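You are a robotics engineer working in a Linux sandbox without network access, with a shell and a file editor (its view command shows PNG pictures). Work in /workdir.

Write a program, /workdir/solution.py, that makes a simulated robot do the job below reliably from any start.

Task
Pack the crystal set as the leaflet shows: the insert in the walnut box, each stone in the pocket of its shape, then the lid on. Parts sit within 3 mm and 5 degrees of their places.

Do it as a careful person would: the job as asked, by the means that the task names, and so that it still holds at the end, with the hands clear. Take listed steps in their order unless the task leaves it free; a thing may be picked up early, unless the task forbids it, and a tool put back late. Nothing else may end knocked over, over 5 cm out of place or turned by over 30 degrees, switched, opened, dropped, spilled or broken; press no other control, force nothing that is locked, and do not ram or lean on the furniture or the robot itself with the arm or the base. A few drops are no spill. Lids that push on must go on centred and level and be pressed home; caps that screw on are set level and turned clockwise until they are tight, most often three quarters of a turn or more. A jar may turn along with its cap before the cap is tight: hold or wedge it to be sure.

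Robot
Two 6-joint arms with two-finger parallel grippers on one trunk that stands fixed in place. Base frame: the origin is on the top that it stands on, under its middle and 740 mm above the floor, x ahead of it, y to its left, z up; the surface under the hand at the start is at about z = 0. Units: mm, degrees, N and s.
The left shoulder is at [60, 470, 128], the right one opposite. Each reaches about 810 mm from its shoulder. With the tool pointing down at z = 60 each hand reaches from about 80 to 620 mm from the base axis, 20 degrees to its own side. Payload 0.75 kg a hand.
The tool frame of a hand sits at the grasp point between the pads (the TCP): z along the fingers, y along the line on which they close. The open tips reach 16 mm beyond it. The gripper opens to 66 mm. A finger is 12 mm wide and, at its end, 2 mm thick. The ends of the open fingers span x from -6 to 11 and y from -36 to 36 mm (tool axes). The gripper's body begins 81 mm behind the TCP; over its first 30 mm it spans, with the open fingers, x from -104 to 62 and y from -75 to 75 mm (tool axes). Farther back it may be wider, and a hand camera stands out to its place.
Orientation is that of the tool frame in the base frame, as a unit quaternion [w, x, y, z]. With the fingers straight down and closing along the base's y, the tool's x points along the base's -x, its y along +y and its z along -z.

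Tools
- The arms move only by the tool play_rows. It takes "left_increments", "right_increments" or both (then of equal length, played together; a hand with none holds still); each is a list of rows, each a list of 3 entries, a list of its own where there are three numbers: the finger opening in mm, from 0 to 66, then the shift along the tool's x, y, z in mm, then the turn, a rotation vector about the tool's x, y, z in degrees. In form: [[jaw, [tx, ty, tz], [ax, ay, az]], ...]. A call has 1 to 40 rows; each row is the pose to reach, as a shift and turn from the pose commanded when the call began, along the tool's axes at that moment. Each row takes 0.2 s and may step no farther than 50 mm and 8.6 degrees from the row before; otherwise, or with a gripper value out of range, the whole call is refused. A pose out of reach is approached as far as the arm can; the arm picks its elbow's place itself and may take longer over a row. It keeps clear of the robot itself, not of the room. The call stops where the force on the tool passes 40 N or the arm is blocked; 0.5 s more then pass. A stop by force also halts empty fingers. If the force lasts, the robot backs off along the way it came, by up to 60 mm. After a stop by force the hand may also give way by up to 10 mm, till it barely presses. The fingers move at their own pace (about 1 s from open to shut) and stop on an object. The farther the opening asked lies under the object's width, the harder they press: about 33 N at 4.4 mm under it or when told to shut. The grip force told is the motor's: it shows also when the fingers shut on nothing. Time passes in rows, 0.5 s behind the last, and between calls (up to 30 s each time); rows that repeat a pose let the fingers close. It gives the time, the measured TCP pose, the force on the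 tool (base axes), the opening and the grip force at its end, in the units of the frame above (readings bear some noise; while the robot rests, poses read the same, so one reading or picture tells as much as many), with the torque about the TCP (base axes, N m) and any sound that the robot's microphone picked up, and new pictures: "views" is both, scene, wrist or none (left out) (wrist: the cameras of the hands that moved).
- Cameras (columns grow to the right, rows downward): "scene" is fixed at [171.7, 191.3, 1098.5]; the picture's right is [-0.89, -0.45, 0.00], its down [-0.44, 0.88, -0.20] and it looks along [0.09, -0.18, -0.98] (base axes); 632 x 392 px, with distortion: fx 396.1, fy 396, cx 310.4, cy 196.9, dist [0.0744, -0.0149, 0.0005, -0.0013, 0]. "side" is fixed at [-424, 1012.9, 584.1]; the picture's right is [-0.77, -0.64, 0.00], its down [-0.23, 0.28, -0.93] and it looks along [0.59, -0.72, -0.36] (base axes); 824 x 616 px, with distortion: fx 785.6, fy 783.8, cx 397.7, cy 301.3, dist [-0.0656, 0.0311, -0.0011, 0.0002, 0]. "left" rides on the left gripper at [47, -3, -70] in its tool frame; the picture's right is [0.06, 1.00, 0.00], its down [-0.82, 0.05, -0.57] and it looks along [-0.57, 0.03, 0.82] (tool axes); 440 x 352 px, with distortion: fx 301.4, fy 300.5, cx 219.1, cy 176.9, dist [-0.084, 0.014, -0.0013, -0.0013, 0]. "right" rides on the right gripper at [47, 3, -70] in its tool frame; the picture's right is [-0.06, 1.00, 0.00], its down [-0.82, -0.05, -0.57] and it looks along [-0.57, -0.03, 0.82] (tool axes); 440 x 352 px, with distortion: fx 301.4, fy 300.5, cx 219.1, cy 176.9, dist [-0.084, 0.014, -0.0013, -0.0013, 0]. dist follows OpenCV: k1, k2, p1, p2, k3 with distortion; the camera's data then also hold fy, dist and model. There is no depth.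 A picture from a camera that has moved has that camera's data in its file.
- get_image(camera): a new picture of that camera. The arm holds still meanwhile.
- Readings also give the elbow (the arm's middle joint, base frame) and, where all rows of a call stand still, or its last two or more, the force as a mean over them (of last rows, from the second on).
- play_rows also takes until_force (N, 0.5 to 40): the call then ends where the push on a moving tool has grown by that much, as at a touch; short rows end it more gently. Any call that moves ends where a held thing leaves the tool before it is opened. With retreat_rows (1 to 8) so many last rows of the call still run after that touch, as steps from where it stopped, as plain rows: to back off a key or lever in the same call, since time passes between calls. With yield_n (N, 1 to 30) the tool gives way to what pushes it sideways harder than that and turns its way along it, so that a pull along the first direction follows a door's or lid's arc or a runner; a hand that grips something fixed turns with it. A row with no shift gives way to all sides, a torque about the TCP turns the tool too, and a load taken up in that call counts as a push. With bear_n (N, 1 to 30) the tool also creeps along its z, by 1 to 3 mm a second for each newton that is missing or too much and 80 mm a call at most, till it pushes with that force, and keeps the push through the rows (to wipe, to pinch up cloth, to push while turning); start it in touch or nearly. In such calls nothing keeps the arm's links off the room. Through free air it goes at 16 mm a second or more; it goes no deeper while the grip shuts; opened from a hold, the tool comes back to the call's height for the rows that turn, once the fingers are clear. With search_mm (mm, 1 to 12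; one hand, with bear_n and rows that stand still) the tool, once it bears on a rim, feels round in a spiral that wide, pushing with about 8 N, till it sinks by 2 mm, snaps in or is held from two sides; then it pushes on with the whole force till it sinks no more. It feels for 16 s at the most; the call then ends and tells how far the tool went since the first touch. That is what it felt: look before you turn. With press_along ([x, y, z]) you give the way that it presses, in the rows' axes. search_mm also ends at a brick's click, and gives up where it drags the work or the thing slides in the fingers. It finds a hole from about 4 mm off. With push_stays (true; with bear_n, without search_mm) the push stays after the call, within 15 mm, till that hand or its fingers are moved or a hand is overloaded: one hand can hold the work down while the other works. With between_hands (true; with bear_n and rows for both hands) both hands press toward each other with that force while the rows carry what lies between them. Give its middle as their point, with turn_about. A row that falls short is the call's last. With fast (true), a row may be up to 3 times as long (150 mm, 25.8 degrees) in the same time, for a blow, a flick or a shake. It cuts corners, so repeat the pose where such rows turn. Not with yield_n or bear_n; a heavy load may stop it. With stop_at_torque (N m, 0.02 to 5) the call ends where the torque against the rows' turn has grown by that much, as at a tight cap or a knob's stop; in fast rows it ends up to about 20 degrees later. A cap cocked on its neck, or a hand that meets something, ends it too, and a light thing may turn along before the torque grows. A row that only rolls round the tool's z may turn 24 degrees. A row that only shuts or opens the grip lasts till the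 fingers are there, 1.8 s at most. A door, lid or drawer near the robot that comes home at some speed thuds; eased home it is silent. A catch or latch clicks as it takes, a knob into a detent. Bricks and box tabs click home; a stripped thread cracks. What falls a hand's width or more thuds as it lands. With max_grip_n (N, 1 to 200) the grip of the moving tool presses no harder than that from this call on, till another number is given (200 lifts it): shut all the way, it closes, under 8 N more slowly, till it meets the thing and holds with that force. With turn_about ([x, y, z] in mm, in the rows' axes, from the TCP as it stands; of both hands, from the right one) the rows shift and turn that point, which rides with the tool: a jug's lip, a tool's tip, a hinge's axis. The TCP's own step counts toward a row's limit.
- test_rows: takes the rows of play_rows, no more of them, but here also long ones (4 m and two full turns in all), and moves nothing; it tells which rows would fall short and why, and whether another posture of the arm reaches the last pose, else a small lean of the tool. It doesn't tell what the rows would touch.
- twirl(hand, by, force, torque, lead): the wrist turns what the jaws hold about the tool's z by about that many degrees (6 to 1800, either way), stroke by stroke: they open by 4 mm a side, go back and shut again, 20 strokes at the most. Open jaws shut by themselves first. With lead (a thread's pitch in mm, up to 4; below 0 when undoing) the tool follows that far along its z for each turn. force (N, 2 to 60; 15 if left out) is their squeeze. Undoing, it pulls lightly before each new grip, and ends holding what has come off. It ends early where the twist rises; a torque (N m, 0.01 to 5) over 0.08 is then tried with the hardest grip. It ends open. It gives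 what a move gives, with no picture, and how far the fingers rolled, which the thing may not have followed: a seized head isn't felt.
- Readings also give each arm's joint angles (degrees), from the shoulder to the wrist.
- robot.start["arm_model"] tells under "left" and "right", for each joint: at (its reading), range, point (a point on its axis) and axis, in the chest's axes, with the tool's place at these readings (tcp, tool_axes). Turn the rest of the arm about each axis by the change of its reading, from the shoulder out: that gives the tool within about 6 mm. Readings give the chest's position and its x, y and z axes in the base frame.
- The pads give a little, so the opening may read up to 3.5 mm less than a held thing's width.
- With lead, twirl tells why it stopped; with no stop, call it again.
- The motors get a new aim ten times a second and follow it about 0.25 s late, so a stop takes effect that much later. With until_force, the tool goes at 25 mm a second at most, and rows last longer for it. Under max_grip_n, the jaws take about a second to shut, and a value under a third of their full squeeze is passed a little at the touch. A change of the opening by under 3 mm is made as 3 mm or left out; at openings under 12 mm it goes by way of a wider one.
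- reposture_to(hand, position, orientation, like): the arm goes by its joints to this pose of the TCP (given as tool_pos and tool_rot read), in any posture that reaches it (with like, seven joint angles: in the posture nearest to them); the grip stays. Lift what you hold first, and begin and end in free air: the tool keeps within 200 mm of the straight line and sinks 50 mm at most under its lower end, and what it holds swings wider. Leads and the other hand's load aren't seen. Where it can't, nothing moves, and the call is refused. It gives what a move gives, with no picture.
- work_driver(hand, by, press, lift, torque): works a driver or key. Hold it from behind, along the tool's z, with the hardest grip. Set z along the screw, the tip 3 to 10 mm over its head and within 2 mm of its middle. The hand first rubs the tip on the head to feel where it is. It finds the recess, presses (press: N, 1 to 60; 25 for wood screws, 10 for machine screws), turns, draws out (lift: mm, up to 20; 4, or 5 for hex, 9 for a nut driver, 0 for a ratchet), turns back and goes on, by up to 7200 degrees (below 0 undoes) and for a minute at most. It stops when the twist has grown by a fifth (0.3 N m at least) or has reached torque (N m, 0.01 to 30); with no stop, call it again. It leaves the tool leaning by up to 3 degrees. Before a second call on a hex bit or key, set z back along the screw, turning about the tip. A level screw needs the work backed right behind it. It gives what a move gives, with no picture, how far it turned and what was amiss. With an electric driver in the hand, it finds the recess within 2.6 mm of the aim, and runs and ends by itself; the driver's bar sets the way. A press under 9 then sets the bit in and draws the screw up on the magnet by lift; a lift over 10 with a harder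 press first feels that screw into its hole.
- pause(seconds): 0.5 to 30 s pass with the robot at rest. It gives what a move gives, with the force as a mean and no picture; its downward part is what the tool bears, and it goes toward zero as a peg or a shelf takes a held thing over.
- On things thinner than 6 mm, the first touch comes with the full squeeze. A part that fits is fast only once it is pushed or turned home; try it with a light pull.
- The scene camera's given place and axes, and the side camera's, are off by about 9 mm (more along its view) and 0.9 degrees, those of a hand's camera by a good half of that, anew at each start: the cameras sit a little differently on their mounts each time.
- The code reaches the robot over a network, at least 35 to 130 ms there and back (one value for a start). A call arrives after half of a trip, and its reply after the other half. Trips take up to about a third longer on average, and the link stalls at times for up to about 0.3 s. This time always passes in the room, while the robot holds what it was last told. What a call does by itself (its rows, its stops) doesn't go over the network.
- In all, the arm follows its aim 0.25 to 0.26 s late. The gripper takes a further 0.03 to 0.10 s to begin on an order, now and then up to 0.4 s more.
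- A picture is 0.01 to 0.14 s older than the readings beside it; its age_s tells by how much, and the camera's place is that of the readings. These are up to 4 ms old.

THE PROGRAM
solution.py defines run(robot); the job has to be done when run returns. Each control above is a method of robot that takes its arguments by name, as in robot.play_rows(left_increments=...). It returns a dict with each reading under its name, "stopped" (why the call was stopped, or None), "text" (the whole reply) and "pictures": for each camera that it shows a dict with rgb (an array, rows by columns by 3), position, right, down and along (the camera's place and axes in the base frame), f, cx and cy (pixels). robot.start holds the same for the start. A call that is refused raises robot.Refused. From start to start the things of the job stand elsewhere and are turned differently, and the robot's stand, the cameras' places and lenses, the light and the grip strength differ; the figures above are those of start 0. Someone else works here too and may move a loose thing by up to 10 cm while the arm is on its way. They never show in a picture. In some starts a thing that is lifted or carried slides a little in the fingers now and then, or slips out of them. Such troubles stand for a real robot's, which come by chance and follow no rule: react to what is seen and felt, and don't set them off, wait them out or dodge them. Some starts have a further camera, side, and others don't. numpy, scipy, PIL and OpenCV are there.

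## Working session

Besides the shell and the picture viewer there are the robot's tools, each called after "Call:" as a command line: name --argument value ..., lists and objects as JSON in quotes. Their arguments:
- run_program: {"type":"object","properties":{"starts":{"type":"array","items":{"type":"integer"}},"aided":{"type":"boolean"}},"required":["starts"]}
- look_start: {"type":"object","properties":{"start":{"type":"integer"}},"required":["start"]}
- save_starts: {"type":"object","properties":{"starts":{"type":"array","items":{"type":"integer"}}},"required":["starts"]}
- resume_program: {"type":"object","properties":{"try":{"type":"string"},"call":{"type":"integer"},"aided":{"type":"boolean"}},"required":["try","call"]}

Start 0 reads:
time: 0.0
left_tool_pos: [329.3, 131.5, 211.5]
left_tool_rot: [-0.003, 0.0, 1.0, 0.004]
left_force: [0.3, 0.3, -0.1]
left_torque: [0.0, 0.0, -0.01]
left_grip_width: 66.0
left_grip_force: 0.0
left_joint angles: [51.5, 15.0, 0.0, 73.3, -0.1, 92.3, 51.5]
left_elbow: [143.9, 364.0, 402.0]
right_tool_pos: [345.5, -235.6, 211.8]
right_tool_rot: [-0.003, -0.001, 1.0, -0.004]
right_force: [0.8, -0.2, -0.4]
right_torque: [-0.01, -0.02, 0.0]
right_grip_width: 66.0
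right_grip_force: 0.2
right_joint angles: [39.4, 2.3, 0.0, 90.3, 0.0, 88.0, 39.3]
right_elbow: [116.1, -425.1, 424.9]
chest position: [-0.0, -0.0, 128.0]
chest axes: [[1.0, 0.0004, 0.0], [-0.0004, 1.0, 0.0], [0.0, 0.0, 1.0]]
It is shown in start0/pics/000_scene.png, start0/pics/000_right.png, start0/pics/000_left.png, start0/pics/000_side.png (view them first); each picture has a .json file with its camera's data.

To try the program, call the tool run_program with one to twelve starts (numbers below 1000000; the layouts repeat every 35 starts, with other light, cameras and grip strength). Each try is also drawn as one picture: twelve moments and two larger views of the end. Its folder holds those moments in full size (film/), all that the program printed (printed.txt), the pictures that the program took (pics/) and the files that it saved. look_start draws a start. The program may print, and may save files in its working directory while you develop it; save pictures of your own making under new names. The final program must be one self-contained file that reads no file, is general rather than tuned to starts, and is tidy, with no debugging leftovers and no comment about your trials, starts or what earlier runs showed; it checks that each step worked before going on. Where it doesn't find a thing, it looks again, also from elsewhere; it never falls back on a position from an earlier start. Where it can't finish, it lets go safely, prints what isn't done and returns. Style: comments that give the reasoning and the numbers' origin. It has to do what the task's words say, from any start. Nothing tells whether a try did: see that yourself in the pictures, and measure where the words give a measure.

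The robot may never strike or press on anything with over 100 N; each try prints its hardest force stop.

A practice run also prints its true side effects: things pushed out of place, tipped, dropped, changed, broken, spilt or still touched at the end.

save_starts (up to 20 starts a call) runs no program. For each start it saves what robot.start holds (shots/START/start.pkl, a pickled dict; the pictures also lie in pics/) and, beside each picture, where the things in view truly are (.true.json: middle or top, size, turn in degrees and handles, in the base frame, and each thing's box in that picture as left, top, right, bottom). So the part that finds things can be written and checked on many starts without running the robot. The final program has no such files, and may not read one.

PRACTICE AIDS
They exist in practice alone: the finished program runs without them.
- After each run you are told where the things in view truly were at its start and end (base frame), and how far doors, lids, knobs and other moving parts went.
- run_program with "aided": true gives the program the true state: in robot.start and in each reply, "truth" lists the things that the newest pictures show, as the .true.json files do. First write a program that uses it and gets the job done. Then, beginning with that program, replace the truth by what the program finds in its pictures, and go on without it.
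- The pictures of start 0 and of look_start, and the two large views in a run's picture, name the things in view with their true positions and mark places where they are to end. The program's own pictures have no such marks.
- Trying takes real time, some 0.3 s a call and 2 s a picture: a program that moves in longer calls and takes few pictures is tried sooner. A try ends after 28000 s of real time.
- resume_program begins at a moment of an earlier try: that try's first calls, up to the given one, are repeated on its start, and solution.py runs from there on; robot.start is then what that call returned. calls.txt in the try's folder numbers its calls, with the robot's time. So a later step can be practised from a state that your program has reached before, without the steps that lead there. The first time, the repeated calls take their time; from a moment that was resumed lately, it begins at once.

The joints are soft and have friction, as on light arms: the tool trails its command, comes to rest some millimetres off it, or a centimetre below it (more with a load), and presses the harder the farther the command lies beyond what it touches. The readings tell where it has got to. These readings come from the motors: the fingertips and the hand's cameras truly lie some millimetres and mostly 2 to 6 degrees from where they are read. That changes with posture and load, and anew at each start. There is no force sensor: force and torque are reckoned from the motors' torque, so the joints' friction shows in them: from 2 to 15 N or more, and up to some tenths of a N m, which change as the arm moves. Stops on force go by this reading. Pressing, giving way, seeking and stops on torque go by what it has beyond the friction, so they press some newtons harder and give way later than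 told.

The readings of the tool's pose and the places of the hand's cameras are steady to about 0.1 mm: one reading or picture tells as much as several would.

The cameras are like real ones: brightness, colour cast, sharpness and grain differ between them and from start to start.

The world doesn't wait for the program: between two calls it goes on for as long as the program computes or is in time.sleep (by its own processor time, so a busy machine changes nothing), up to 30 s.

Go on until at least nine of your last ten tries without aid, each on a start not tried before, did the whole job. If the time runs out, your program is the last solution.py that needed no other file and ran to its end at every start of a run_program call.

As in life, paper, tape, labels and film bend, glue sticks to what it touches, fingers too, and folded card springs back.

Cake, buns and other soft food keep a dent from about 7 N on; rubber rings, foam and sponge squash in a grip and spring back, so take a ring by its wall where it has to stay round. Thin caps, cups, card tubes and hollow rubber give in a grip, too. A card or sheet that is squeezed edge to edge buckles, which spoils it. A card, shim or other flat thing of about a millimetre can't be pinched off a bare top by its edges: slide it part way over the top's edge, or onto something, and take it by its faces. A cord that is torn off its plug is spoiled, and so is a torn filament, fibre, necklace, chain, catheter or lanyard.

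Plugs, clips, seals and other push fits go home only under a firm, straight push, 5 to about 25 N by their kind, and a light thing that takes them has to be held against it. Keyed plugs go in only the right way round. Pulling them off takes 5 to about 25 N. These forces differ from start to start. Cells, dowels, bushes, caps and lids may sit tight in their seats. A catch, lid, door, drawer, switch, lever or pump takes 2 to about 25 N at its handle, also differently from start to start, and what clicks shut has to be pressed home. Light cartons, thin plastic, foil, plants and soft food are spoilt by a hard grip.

```bash
cd /workdir; ls -laR . | head -50; cat start0/pics/*.json; nproc; free -g; python3 -V
```

```text
.:
total 16
drwxr-xr-x  4 agent agent 4096 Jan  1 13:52 .
drwxr-xr-x 22 root  root  4096 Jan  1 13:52 ..
drwxr-xr-x  2 agent agent 4096 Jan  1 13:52 pics
drwxr-xr-x  3 agent agent 4096 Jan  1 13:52 start0

./pics:
total 8
drwxr-xr-x 2 agent agent 4096 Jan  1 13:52 .
drwxr-xr-x 4 agent agent 4096 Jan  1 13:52 ..

./start0:
total 12
drwxr-xr-x 3 agent agent 4096 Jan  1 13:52 .
drwxr-xr-x 4 agent agent 4096 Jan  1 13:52 ..
drwxr-xr-x 2 agent agent 4096 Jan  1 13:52 pics

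./start0/pics:
total 1412
drwxr-xr-x 2 agent agent   4096 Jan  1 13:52 .
drwxr-xr-x 3 agent agent   4096 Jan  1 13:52 ..
-rw-r--r-- 1 agent agent    270 Jan  1  1970 000_left.json
-rw-r--r-- 1 agent agent 232696 Jan  1  1970 000_left.png
-rw-r--r-- 1 agent agent    276 Jan  1  1970 000_right.json
-rw-r--r-- 1 agent agent 221989 Jan  1  1970 000_right.png
-rw-r--r-- 1 agent agent    276 Jan  1  1970 000_scene.json
-rw-r--r-- 1 agent agent 387351 Jan  1  1970 000_scene.png
-rw-r--r-- 1 agent agent    276 Jan  1  1970 000_side.json
-rw-r--r-- 1 agent agent 571235 Jan  1  1970 000_side.png
{"position": [282.7, 127.1, 281.3], "right": [-0.0606, 0.9981, 0.01], "down": [0.8188, 0.044, 0.5724], "along": [0.5709, 0.0429, -0.8199], "f": 301.4, "cx": 219.1, "cy": 176.9, "fy": 300.5, "dist": [-0.084, 0.014, -0.0013, -0.0013, 0], "model": "radial", "age_s": 0.042}{"position": [298.2, -232.3, 282.5], "right": [0.0567, 0.9984, -0.0064], "down": [0.8203, -0.0428, 0.5703], "along": [0.5691, -0.0376, -0.8214], "f": 301.4, "cx": 219.1, "cy": 176.9, "fy": 300.5, "dist": [-0.084, 0.014, -0.0013, -0.0013, 0], "model": "radial", "age_s": 0.016}{"position": [171.7, 191.3, 1098.5], "right": [-0.8949, -0.4462, 0.0], "down": [-0.4375, 0.8775, -0.1962], "along": [0.0875, -0.1755, -0.9806], "f": 396.1, "cx": 310.4, "cy": 196.9, "fy": 396.0, "dist": [0.0744, -0.0149, 0.0005, -0.0013, 0], "model": "radial", "age_s": 0.024}{"position": [-424.0, 1012.9, 584.1], "right": [-0.7717, -0.636, 0.0], "down": [-0.2268, 0.2752, -0.9342], "along": [0.5942, -0.7209, -0.3567], "f": 785.6, "cx": 397.7, "cy": 301.3, "fy": 783.8, "dist": [-0.0656, 0.0311, -0.0011, 0.0002, 0], "model": "radial", "age_s": 0.043}2
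               total        used        free      shared  buff/cache   available
Mem:               3           0           3           0           0           3
Swap:              0           0           0
Python 3.13.15
```

View /workdir/start0/pics/000_scene.png

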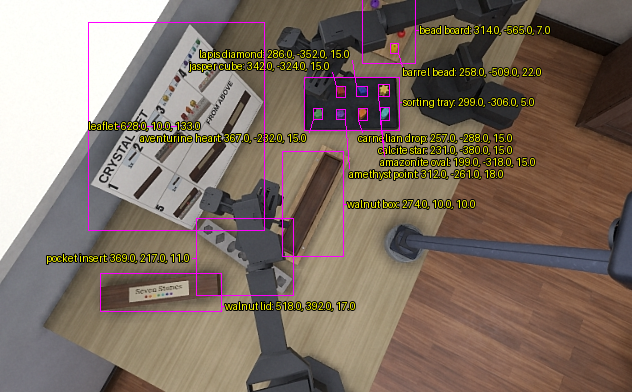

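View /workdir/start0/pics/000_right.png

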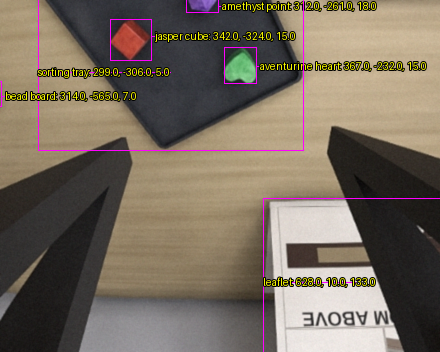

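View /workdir/start0/pics/000_left.png

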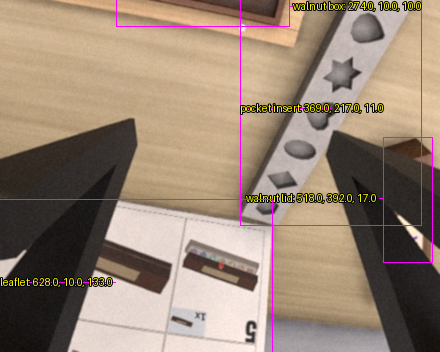

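View /workdir/start0/pics/000_side.png

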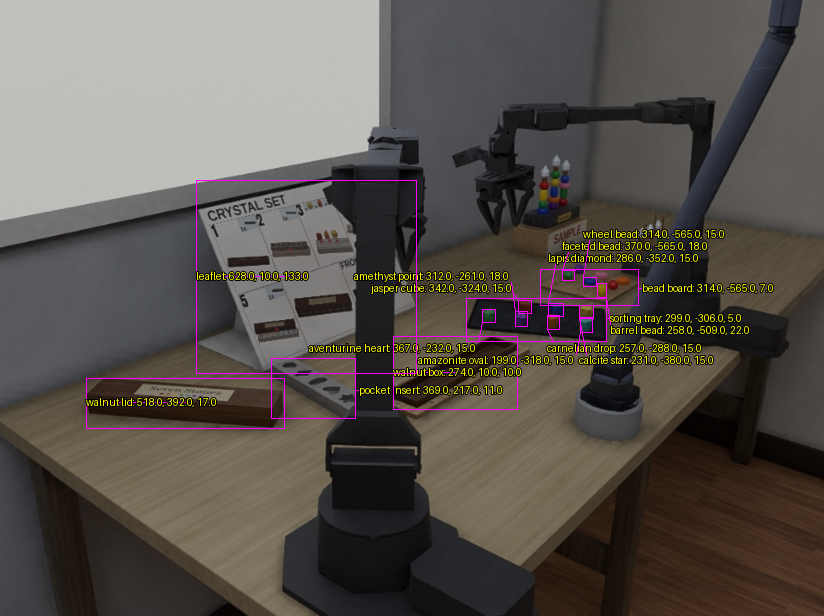

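Call:
save_starts --starts '[0,1,2,3,4,5,6,7,8,9,10,11,12,13,14,15,16,17,18,19]'

```text
shots/0: start.pkl, pics/000_scene.true.json, pics/000_right.true.json, pics/000_left.true.json, pics/000_side.true.json
shots/1: start.pkl, pics/000_scene.true.json, pics/000_right.true.json, pics/000_left.true.json, pics/000_side.true.json
shots/2: start.pkl, pics/000_scene.true.json, pics/000_right.true.json, pics/000_left.true.json, pics/000_side.true.json
shots/3: start.pkl, pics/000_scene.true.json, pics/000_right.true.json, pics/000_left.true.json, pics/000_side.true.json
shots/4: start.pkl, pics/000_scene.true.json, pics/000_right.true.json, pics/000_left.true.json, pics/000_side.true.json
shots/5: start.pkl, pics/000_scene.true.json, pics/000_right.true.json, pics/000_left.true.json, pics/000_side.true.json
shots/6: start.pkl, pics/000_scene.true.json, pics/000_right.true.json, pics/000_left.true.json, pics/000_side.true.json
shots/7: start.pkl, pics/000_scene.true.json, pics/000_right.true.json, pics/000_left.true.json, pics/000_side.true.json
shots/8: start.pkl, pics/000_scene.true.json, pics/000_right.true.json, pics/000_left.true.json, pics/000_side.true.json
shots/9: start.pkl, pics/000_scene.true.json, pics/000_right.true.json, pics/000_left.true.json, pics/000_side.true.json
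shots/10: start.pkl, pics/000_scene.true.json, pics/000_right.true.json, pics/000_left.true.json, pics/000_side.true.json
shots/11: start.pkl, pics/000_scene.true.json, pics/000_right.true.json, pics/000_left.true.json, pics/000_side.true.json
shots/12: start.pkl, pics/000_scene.true.json, pics/000_right.true.json, pics/000_left.true.json, pics/000_side.true.json
shots/13: start.pkl, pics/000_scene.true.json, pics/000_right.true.json, pics/000_left.true.json, pics/000_side.true.json
shots/14: start.pkl, pics/000_scene.true.json, pics/000_right.true.json, pics/000_left.true.json, pics/000_side.true.json
shots/15: start.pkl, pics/000_scene.true.json, pics/000_right.true.json, pics/000_left.true.json, pics/000_side.true.json
shots/16: start.pkl, pics/000_scene.true.json, pics/000_right.true.json, pics/000_left.true.json, pics/000_side.true.json
shots/17: start.pkl, pics/000_scene.true.json, pics/000_right.true.json, pics/000_left.true.json, pics/000_side.true.json
shots/18: start.pkl, pics/000_scene.true.json, pics/000_right.true.json, pics/000_left.true.json, pics/000_side.true.json
shots/19: start.pkl, pics/000_scene.true.json, pics/000_right.true.json, pics/000_left.true.json, pics/000_side.true.json
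```

Call:
save_starts --starts '[20,21,22,23,24,25,26,27,28,29,30,31,32,33,34]'

```text
shots/20: start.pkl, pics/000_scene.true.json, pics/000_right.true.json, pics/000_left.true.json, pics/000_side.true.json
shots/21: start.pkl, pics/000_scene.true.json, pics/000_right.true.json, pics/000_left.true.json, pics/000_side.true.json
shots/22: start.pkl, pics/000_scene.true.json, pics/000_right.true.json, pics/000_left.true.json, pics/000_side.true.json
shots/23: start.pkl, pics/000_scene.true.json, pics/000_right.true.json, pics/000_left.true.json, pics/000_side.true.json
shots/24: start.pkl, pics/000_scene.true.json, pics/000_right.true.json, pics/000_left.true.json, pics/000_side.true.json
shots/25: start.pkl, pics/000_scene.true.json, pics/000_right.true.json, pics/000_left.true.json, pics/000_side.true.json
shots/26: start.pkl, pics/000_scene.true.json, pics/000_right.true.json, pics/000_left.true.json, pics/000_side.true.json
shots/27: start.pkl, pics/000_scene.true.json, pics/000_right.true.json, pics/000_left.true.json, pics/000_side.true.json
shots/28: start.pkl, pics/000_scene.true.json, pics/000_right.true.json, pics/000_left.true.json, pics/000_side.true.json
shots/29: start.pkl, pics/000_scene.true.json, pics/000_right.true.json, pics/000_left.true.json, pics/000_side.true.json
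shots/30: start.pkl, pics/000_scene.true.json, pics/000_right.true.json, pics/000_left.true.json, pics/000_side.true.json
shots/31: start.pkl, pics/000_scene.true.json, pics/000_right.true.json, pics/000_left.true.json, pics/000_side.true.json
shots/32: start.pkl, pics/000_scene.true.json, pics/000_right.true.json, pics/000_left.true.json, pics/000_side.true.json
shots/33: start.pkl, pics/000_scene.true.json, pics/000_right.true.json, pics/000_left.true.json, pics/000_side.true.json
shots/34: start.pkl, pics/000_scene.true.json, pics/000_right.true.json, pics/000_left.true.json, pics/000_side.true.json
```

```bash
cd /workdir; ls shots/0 shots/0/pics; cat shots/0/pics/000_scene.true.json; echo; cat shots/0/pics/000_side.true.json; python3 -c "
import pickle
s=pickle.load(open('shots/0/start.pkl','rb'))
for k,v in s.items():
    if k=='pictures':
        for c,p in v.items(): print(c,{a:(b if a!='rgb' else b.shape) for a,b in p.items()})
    else: print(k,':',v)
"; pip list 2>/dev/null
```

```text
shots/0:
pics
start.pkl

shots/0/pics:
000_left.json
000_left.png
000_left.true.json
000_right.json
000_right.png
000_right.true.json
000_scene.json
000_scene.png
000_scene.true.json
000_side.json
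000_side.png
000_side.true.json
{"time_s": 0.0, "things": [{"name": "pocket insert", "centre": [369.0, 217.0, 11.0], "size": [285.0, 47.0, 22.0], "yaw": -8.0, "tilt": 0, "foot_top_z": [0.0, 22.0], "box": [196, 218, 293, 295]}, {"name": "jasper cube", "centre": [342.0, -324.0, 15.0], "size": [21.0, 21.0, 21.0], "yaw": -48.0, "tilt": 0, "foot_top_z": [4.0, 25.0], "box": [336, 86, 345, 97]}, {"name": "carnelian drop", "centre": [257.0, -288.0, 15.0], "size": [21.0, 28.0, 21.0], "yaw": 7.0, "tilt": 0, "foot_top_z": [4.0, 25.0], "box": [358, 108, 367, 120]}, {"name": "calcite star", "centre": [231.0, -380.0, 15.0], "size": [31.0, 27.0, 21.0], "yaw": -53.0, "tilt": 0, "foot_top_z": [4.0, 25.0], "box": [378, 84, 389, 96]}, {"name": "aventurine heart", "centre": [367.0, -232.0, 15.0], "size": [28.0, 26.0, 21.0], "yaw": -98.0, "tilt": 0, "foot_top_z": [4.0, 25.0], "box": [313, 108, 322, 119]}, {"name": "amazonite oval", "centre": [199.0, -318.0, 15.0], "size": [19.0, 32.0, 21.0], "yaw": -3.0, "tilt": 0, "foot_top_z": [4.0, 25.0], "box": [380, 107, 389, 120]}, {"name": "lapis diamond", "centre": [286.0, -352.0, 15.0], "size": [24.0, 34.0, 21.0], "yaw": -88.0, "tilt": 0, "foot_top_z": [4.0, 25.0], "box": [356, 86, 367, 96]}, {"name": "amethyst point", "centre": [312.0, -261.0, 18.0], "size": [25.0, 22.0, 28.0], "yaw": -43.0, "tilt": 0, "foot_top_z": [4.0, 32.0], "box": [336, 109, 345, 119]}, {"name": "walnut lid", "centre": [518.0, 392.0, 17.0], "size": [296.0, 58.0, 34.0], "yaw": -147.0, "tilt": 0, "foot_top_z": [0.0, 34.0], "box": [100, 273, 221, 311]}, {"name": "sorting tray", "centre": [299.0, -306.0, 5.0], "size": [160.0, 270.0, 10.0], "yaw": -63.0, "tilt": 0, "foot_top_z": [0.0, 10.0], "box": [304, 77, 399, 130]}, {"name": "walnut box", "centre": [274.0, 10.0, 10.0], "size":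 [296.0, 58.0, 20.0], "yaw": -90.0, "tilt": 0, "foot_top_z": [0.0, 20.0], "box": [282, 151, 343, 256]}, {"name": "leaflet", "centre": [628.0, 10.0, 133.0], "size": [420.0, 193.0, 265.0], "yaw": -90.0, "tilt": 0, "foot_top_z": [0.0, 265.0], "box": [88, 22, 264, 230]}, {"name": "barrel bead", "centre": [258.0, -509.0, 22.0], "size": [20.0, 19.0, 28.0], "yaw": -90.0, "tilt": 0, "foot_top_z": [8.0, 36.0], "box": [390, 43, 398, 53]}, {"name": "faceted bead", "centre": [370.0, -565.0, 18.0], "size": [27.0, 26.0, 20.0], "yaw": -90.0, "tilt": 0, "foot_top_z": [8.0, 28.0]}, {"name": "wheel bead", "centre": [314.0, -565.0, 15.0], "size": [30.0, 29.0, 13.0], "yaw": -90.0, "tilt": 0, "foot_top_z": [8.0, 21.0]}, {"name": "bead board", "centre": [314.0, -565.0, 7.0], "size": [164.0, 164.0, 14.0], "yaw": -90.0, "tilt": 0, "foot_top_z": [0.0, 14.0], "box": [362, -2, 415, 63]}]}
{"time_s": 0.0, "things": [{"name": "pocket insert", "centre": [369.0, 217.0, 11.0], "size": [285.0, 47.0, 22.0], "yaw": -8.0, "tilt": 0, "foot_top_z": [0.0, 22.0], "box": [271, 358, 355, 418]}, {"name": "jasper cube", "centre": [342.0, -324.0, 15.0], "size": [21.0, 21.0, 21.0], "yaw": -48.0, "tilt": 0, "foot_top_z": [4.0, 25.0], "box": [518, 300, 531, 313]}, {"name": "carnelian drop", "centre": [257.0, -288.0, 15.0], "size": [21.0, 28.0, 21.0], "yaw": 7.0, "tilt": 0, "foot_top_z": [4.0, 25.0], "box": [547, 315, 559, 329]}, {"name": "calcite star", "centre": [231.0, -380.0, 15.0], "size": [31.0, 27.0, 21.0], "yaw": -53.0, "tilt": 0, "foot_top_z": [4.0, 25.0], "box": [579, 305, 593, 318]}, {"name": "aventurine heart", "centre": [367.0, -232.0, 15.0], "size": [28.0, 26.0, 21.0], "yaw": -98.0, "tilt": 0, "foot_top_z": [4.0, 25.0], "box": [482, 309, 495, 322]}, {"name": "amazonite oval", "centre": [199.0, -318.0, 15.0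], "size": [19.0, 32.0, 21.0], "yaw": -3.0, "tilt": 0, "foot_top_z": [4.0, 25.0], "box": [580, 317, 592, 332]}, {"name": "lapis diamond", "centre": [286.0, -352.0, 15.0], "size": [24.0, 34.0, 21.0], "yaw": -88.0, "tilt": 0, "foot_top_z": [4.0, 25.0], "box": [548, 303, 563, 316]}, {"name": "amethyst point", "centre": [312.0, -261.0, 18.0], "size": [25.0, 22.0, 28.0], "yaw": -43.0, "tilt": 0, "foot_top_z": [4.0, 32.0], "box": [515, 311, 527, 326]}, {"name": "walnut lid", "centre": [518.0, 392.0, 17.0], "size": [296.0, 58.0, 34.0], "yaw": -147.0, "tilt": 0, "foot_top_z": [0.0, 34.0], "box": [86, 378, 284, 428]}, {"name": "sorting tray", "centre": [299.0, -306.0, 5.0], "size": [160.0, 270.0, 10.0], "yaw": -63.0, "tilt": 0, "foot_top_z": [0.0, 10.0], "box": [466, 298, 606, 341]}, {"name": "walnut box", "centre": [274.0, 10.0, 10.0], "size": [296.0, 58.0, 20.0], "yaw": -90.0, "tilt": 0, "foot_top_z": [0.0, 20.0], "box": [393, 336, 517, 409]}, {"name": "leaflet", "centre": [628.0, 10.0, 133.0], "size": [420.0, 193.0, 265.0], "yaw": -90.0, "tilt": 0, "foot_top_z": [0.0, 265.0], "box": [196, 180, 416, 373]}, {"name": "barrel bead", "centre": [258.0, -509.0, 22.0], "size": [20.0, 19.0, 28.0], "yaw": -90.0, "tilt": 0, "foot_top_z": [8.0, 36.0], "box": [597, 283, 606, 297]}, {"name": "faceted bead", "centre": [370.0, -565.0, 18.0], "size": [27.0, 26.0, 20.0], "yaw": -90.0, "tilt": 0, "foot_top_z": [8.0, 28.0], "box": [562, 270, 574, 280]}, {"name": "wheel bead", "centre": [314.0, -565.0, 15.0], "size": [30.0, 29.0, 13.0], "yaw": -90.0, "tilt": 0, "foot_top_z": [8.0, 21.0], "box": [583, 277, 596, 286]}, {"name": "bead board", "centre": [314.0, -565.0, 7.0], "size": [164.0, 164.0, 14.0], "yaw": -90.0, "tilt": 0, "foot_top_z": [0.0, 14.0], "box": [540, 269, 638, 305]}]}stopped : None
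text : time: 0.0
left_tool_pos: [329.3, 131.5, 211.5]
left_tool_rot: [-0.003, 0.0, 1.0, 0.004]
left_force: [0.3, 0.3, -0.1]
left_torque: [0.0, 0.0, -0.01]
left_grip_width: 66.0
left_grip_force: 0.0
left_joint angles: [51.5, 15.0, 0.0, 73.3, -0.1, 92.3, 51.5]
left_elbow: [143.9, 364.0, 402.0]
right_tool_pos: [345.5, -235.6, 211.8]
right_tool_rot: [-0.003, -0.001, 1.0, -0.004]
right_force: [0.8, -0.2, -0.4]
right_torque: [-0.01, -0.02, 0.0]
right_grip_width: 66.0
right_grip_force: 0.2
right_joint angles: [39.4, 2.3, 0.0, 90.3, 0.0, 88.0, 39.3]
right_elbow: [116.1, -425.1, 424.9]
chest position: [-0.0, -0.0, 128.0]
chest axes: [[1.0, 0.0004, 0.0], [-0.0004, 1.0, 0.0], [0.0, 0.0, 1.0]]
time : 0.0
left_tool_pos : [329.3, 131.5, 211.5]
left_tool_rot : [-0.003, 0.0, 1.0, 0.004]
left_force : [0.3, 0.3, -0.1]
left_torque : [0.0, 0.0, -0.01]
left_grip_width : 66.0
left_grip_force : 0.0
left_joint angles : [51.5, 15.0, 0.0, 73.3, -0.1, 92.3, 51.5]
left_elbow : [143.9, 364.0, 402.0]
right_tool_pos : [345.5, -235.6, 211.8]
right_tool_rot : [-0.003, -0.001, 1.0, -0.004]
right_force : [0.8, -0.2, -0.4]
right_torque : [-0.01, -0.02, 0.0]
right_grip_width : 66.0
right_grip_force : 0.2
right_joint angles : [39.4, 2.3, 0.0, 90.3, 0.0, 88.0, 39.3]
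right_elbow : [116.1, -425.1, 424.9]
chest position : [-0.0, -0.0, 128.0]
chest axes : [[1.0, 0.0004, 0.0], [-0.0004, 1.0, 0.0], [0.0, 0.0, 1.0]]
scene {'position': array([ 171.7,  191.3, 1098.5]), 'right': array([-0.8949, -0.4462,  0.    ]), 'down': array([-0.4375,  0.8775, -0.1962]), 'along': array([ 0.0875, -0.1755, -0.9806]), 'f': 396.1, 'cx': 310.4, 'cy': 196.9, 'fy': 396.0, 'dist': array([ 0.0744, -0.0149,  0.0005, -0.0013,  0.    ]), 'model': 'radial', 'age_s': 0.024, 'rgb': (392, 632, 3)}
right {'position': array([ 298.2, -232.3,  282.5]), 'right': array([ 0.0567,  0.9984, -0.0064]), 'down': array([ 0.8203, -0.0428,  0.5703]), 'along': array([ 0.5691, -0.0376, -0.8214]), 'f': 301.4, 'cx': 219.1, 'cy': 176.9, 'fy': 300.5, 'dist': array([-0.084 ,  0.014 , -0.0013, -0.0013,  0.    ]), 'model': 'radial', 'age_s': 0.016, 'rgb': (352, 440, 3)}
left {'position': array([282.7, 127.1, 281.3]), 'right': array([-0.0606,  0.9981,  0.01  ]), 'down': array([0.8188, 0.044 , 0.5724]), 'along': array([ 0.5709,  0.0429, -0.8199]), 'f': 301.4, 'cx': 219.1, 'cy': 176.9, 'fy': 300.5, 'dist': array([-0.084 ,  0.014 , -0.0013, -0.0013,  0.    ]), 'model': 'radial', 'age_s': 0.042, 'rgb': (352, 440, 3)}
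side {'position': array([-424. , 1012.9,  584.1]), 'right': array([-0.7717, -0.636 ,  0.    ]), 'down': array([-0.2268,  0.2752, -0.9342]), 'along': array([ 0.5942, -0.7209, -0.3567]), 'f': 785.6, 'cx': 397.7, 'cy': 301.3, 'fy': 783.8, 'dist': array([-0.0656,  0.0311, -0.0011,  0.0002,  0.    ]), 'model': 'radial', 'age_s': 0.043, 'rgb': (616, 824, 3)}
arm_model : {'left': {'at': [51.55, 15.02, 0.0, 73.28, -0.07, 92.34, 51.46], 'range': [[-175.0, 175.0], [-104.0, 70.0], [0.0, 0.0], [2.0, 178.0], [-175.0, 175.0], [-105.0, 126.0], [-175.0, 175.0]], 'point': [[60.0, 470.0, -48.0], [60.0, 470.0, 0.0], [60.0, 470.0, 0.0], [144.1, 364.1, 274.3], [268.4, 207.5, 280.3], [330.6, 129.2, 283.2], [330.0, 130.2, 178.5]], 'axis': [[0.0, 0.0, -1.0], [0.7831, 0.6219, 0.0], [0.0, 0.0, 0.0], [0.7831, 0.6219, 0.0], [-0.6216, 0.7828, -0.0297], [0.7831, 0.6219, 0.0012], [0.006, -0.0095, 0.9999]], 'slides': [False, False, False, False, False, False, False], 'tcp': [329.5, 131.1, 83.5], 'tool_axes': [[-1.0, 0.0007, 0.0053], [0.0008, 1.0, 0.0095], [-0.0053, 0.0095, -0.9999]]}, 'right': {'at': [39.4, 2.31, 0.0, 90.31, 0.02, 87.98, 39.27], 'range': [[-175.0, 175.0], [-104.0, 70.0], [0.0, 0.0], [2.0, 178.0], [-175.0, 175.0], [-105.0, 126.0], [-175.0, 175.0]], 'point': [[60.0, -470.0, -48.0], [60.0, -470.0, 0.0], [60.0, -470.0, 0.0], [115.3, -424.6, 297.4], [269.7, -297.7, 288.2], [346.9, -234.3, 283.7], [346.0, -235.0, 178.9]], 'axis': [[0.0, 0.0, 1.0], [-0.6347, 0.7728, 0.0], [0.0, 0.0, 0.0], [-0.6347, 0.7728, 0.0], [0.772, 0.634, -0.0457], [-0.6347, 0.7728, 0.0003], [-0.0084, -0.0065, -0.9999]], 'slides': [False, False, False, False, False, False, False], 'tcp': [345.3, -235.6, 83.9], 'tool_axes': [[-1.0, -0.0014, 0.0076], [-0.0015, 1.0, -0.0065], [-0.0076, -0.0065, -1.0]]}}
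```

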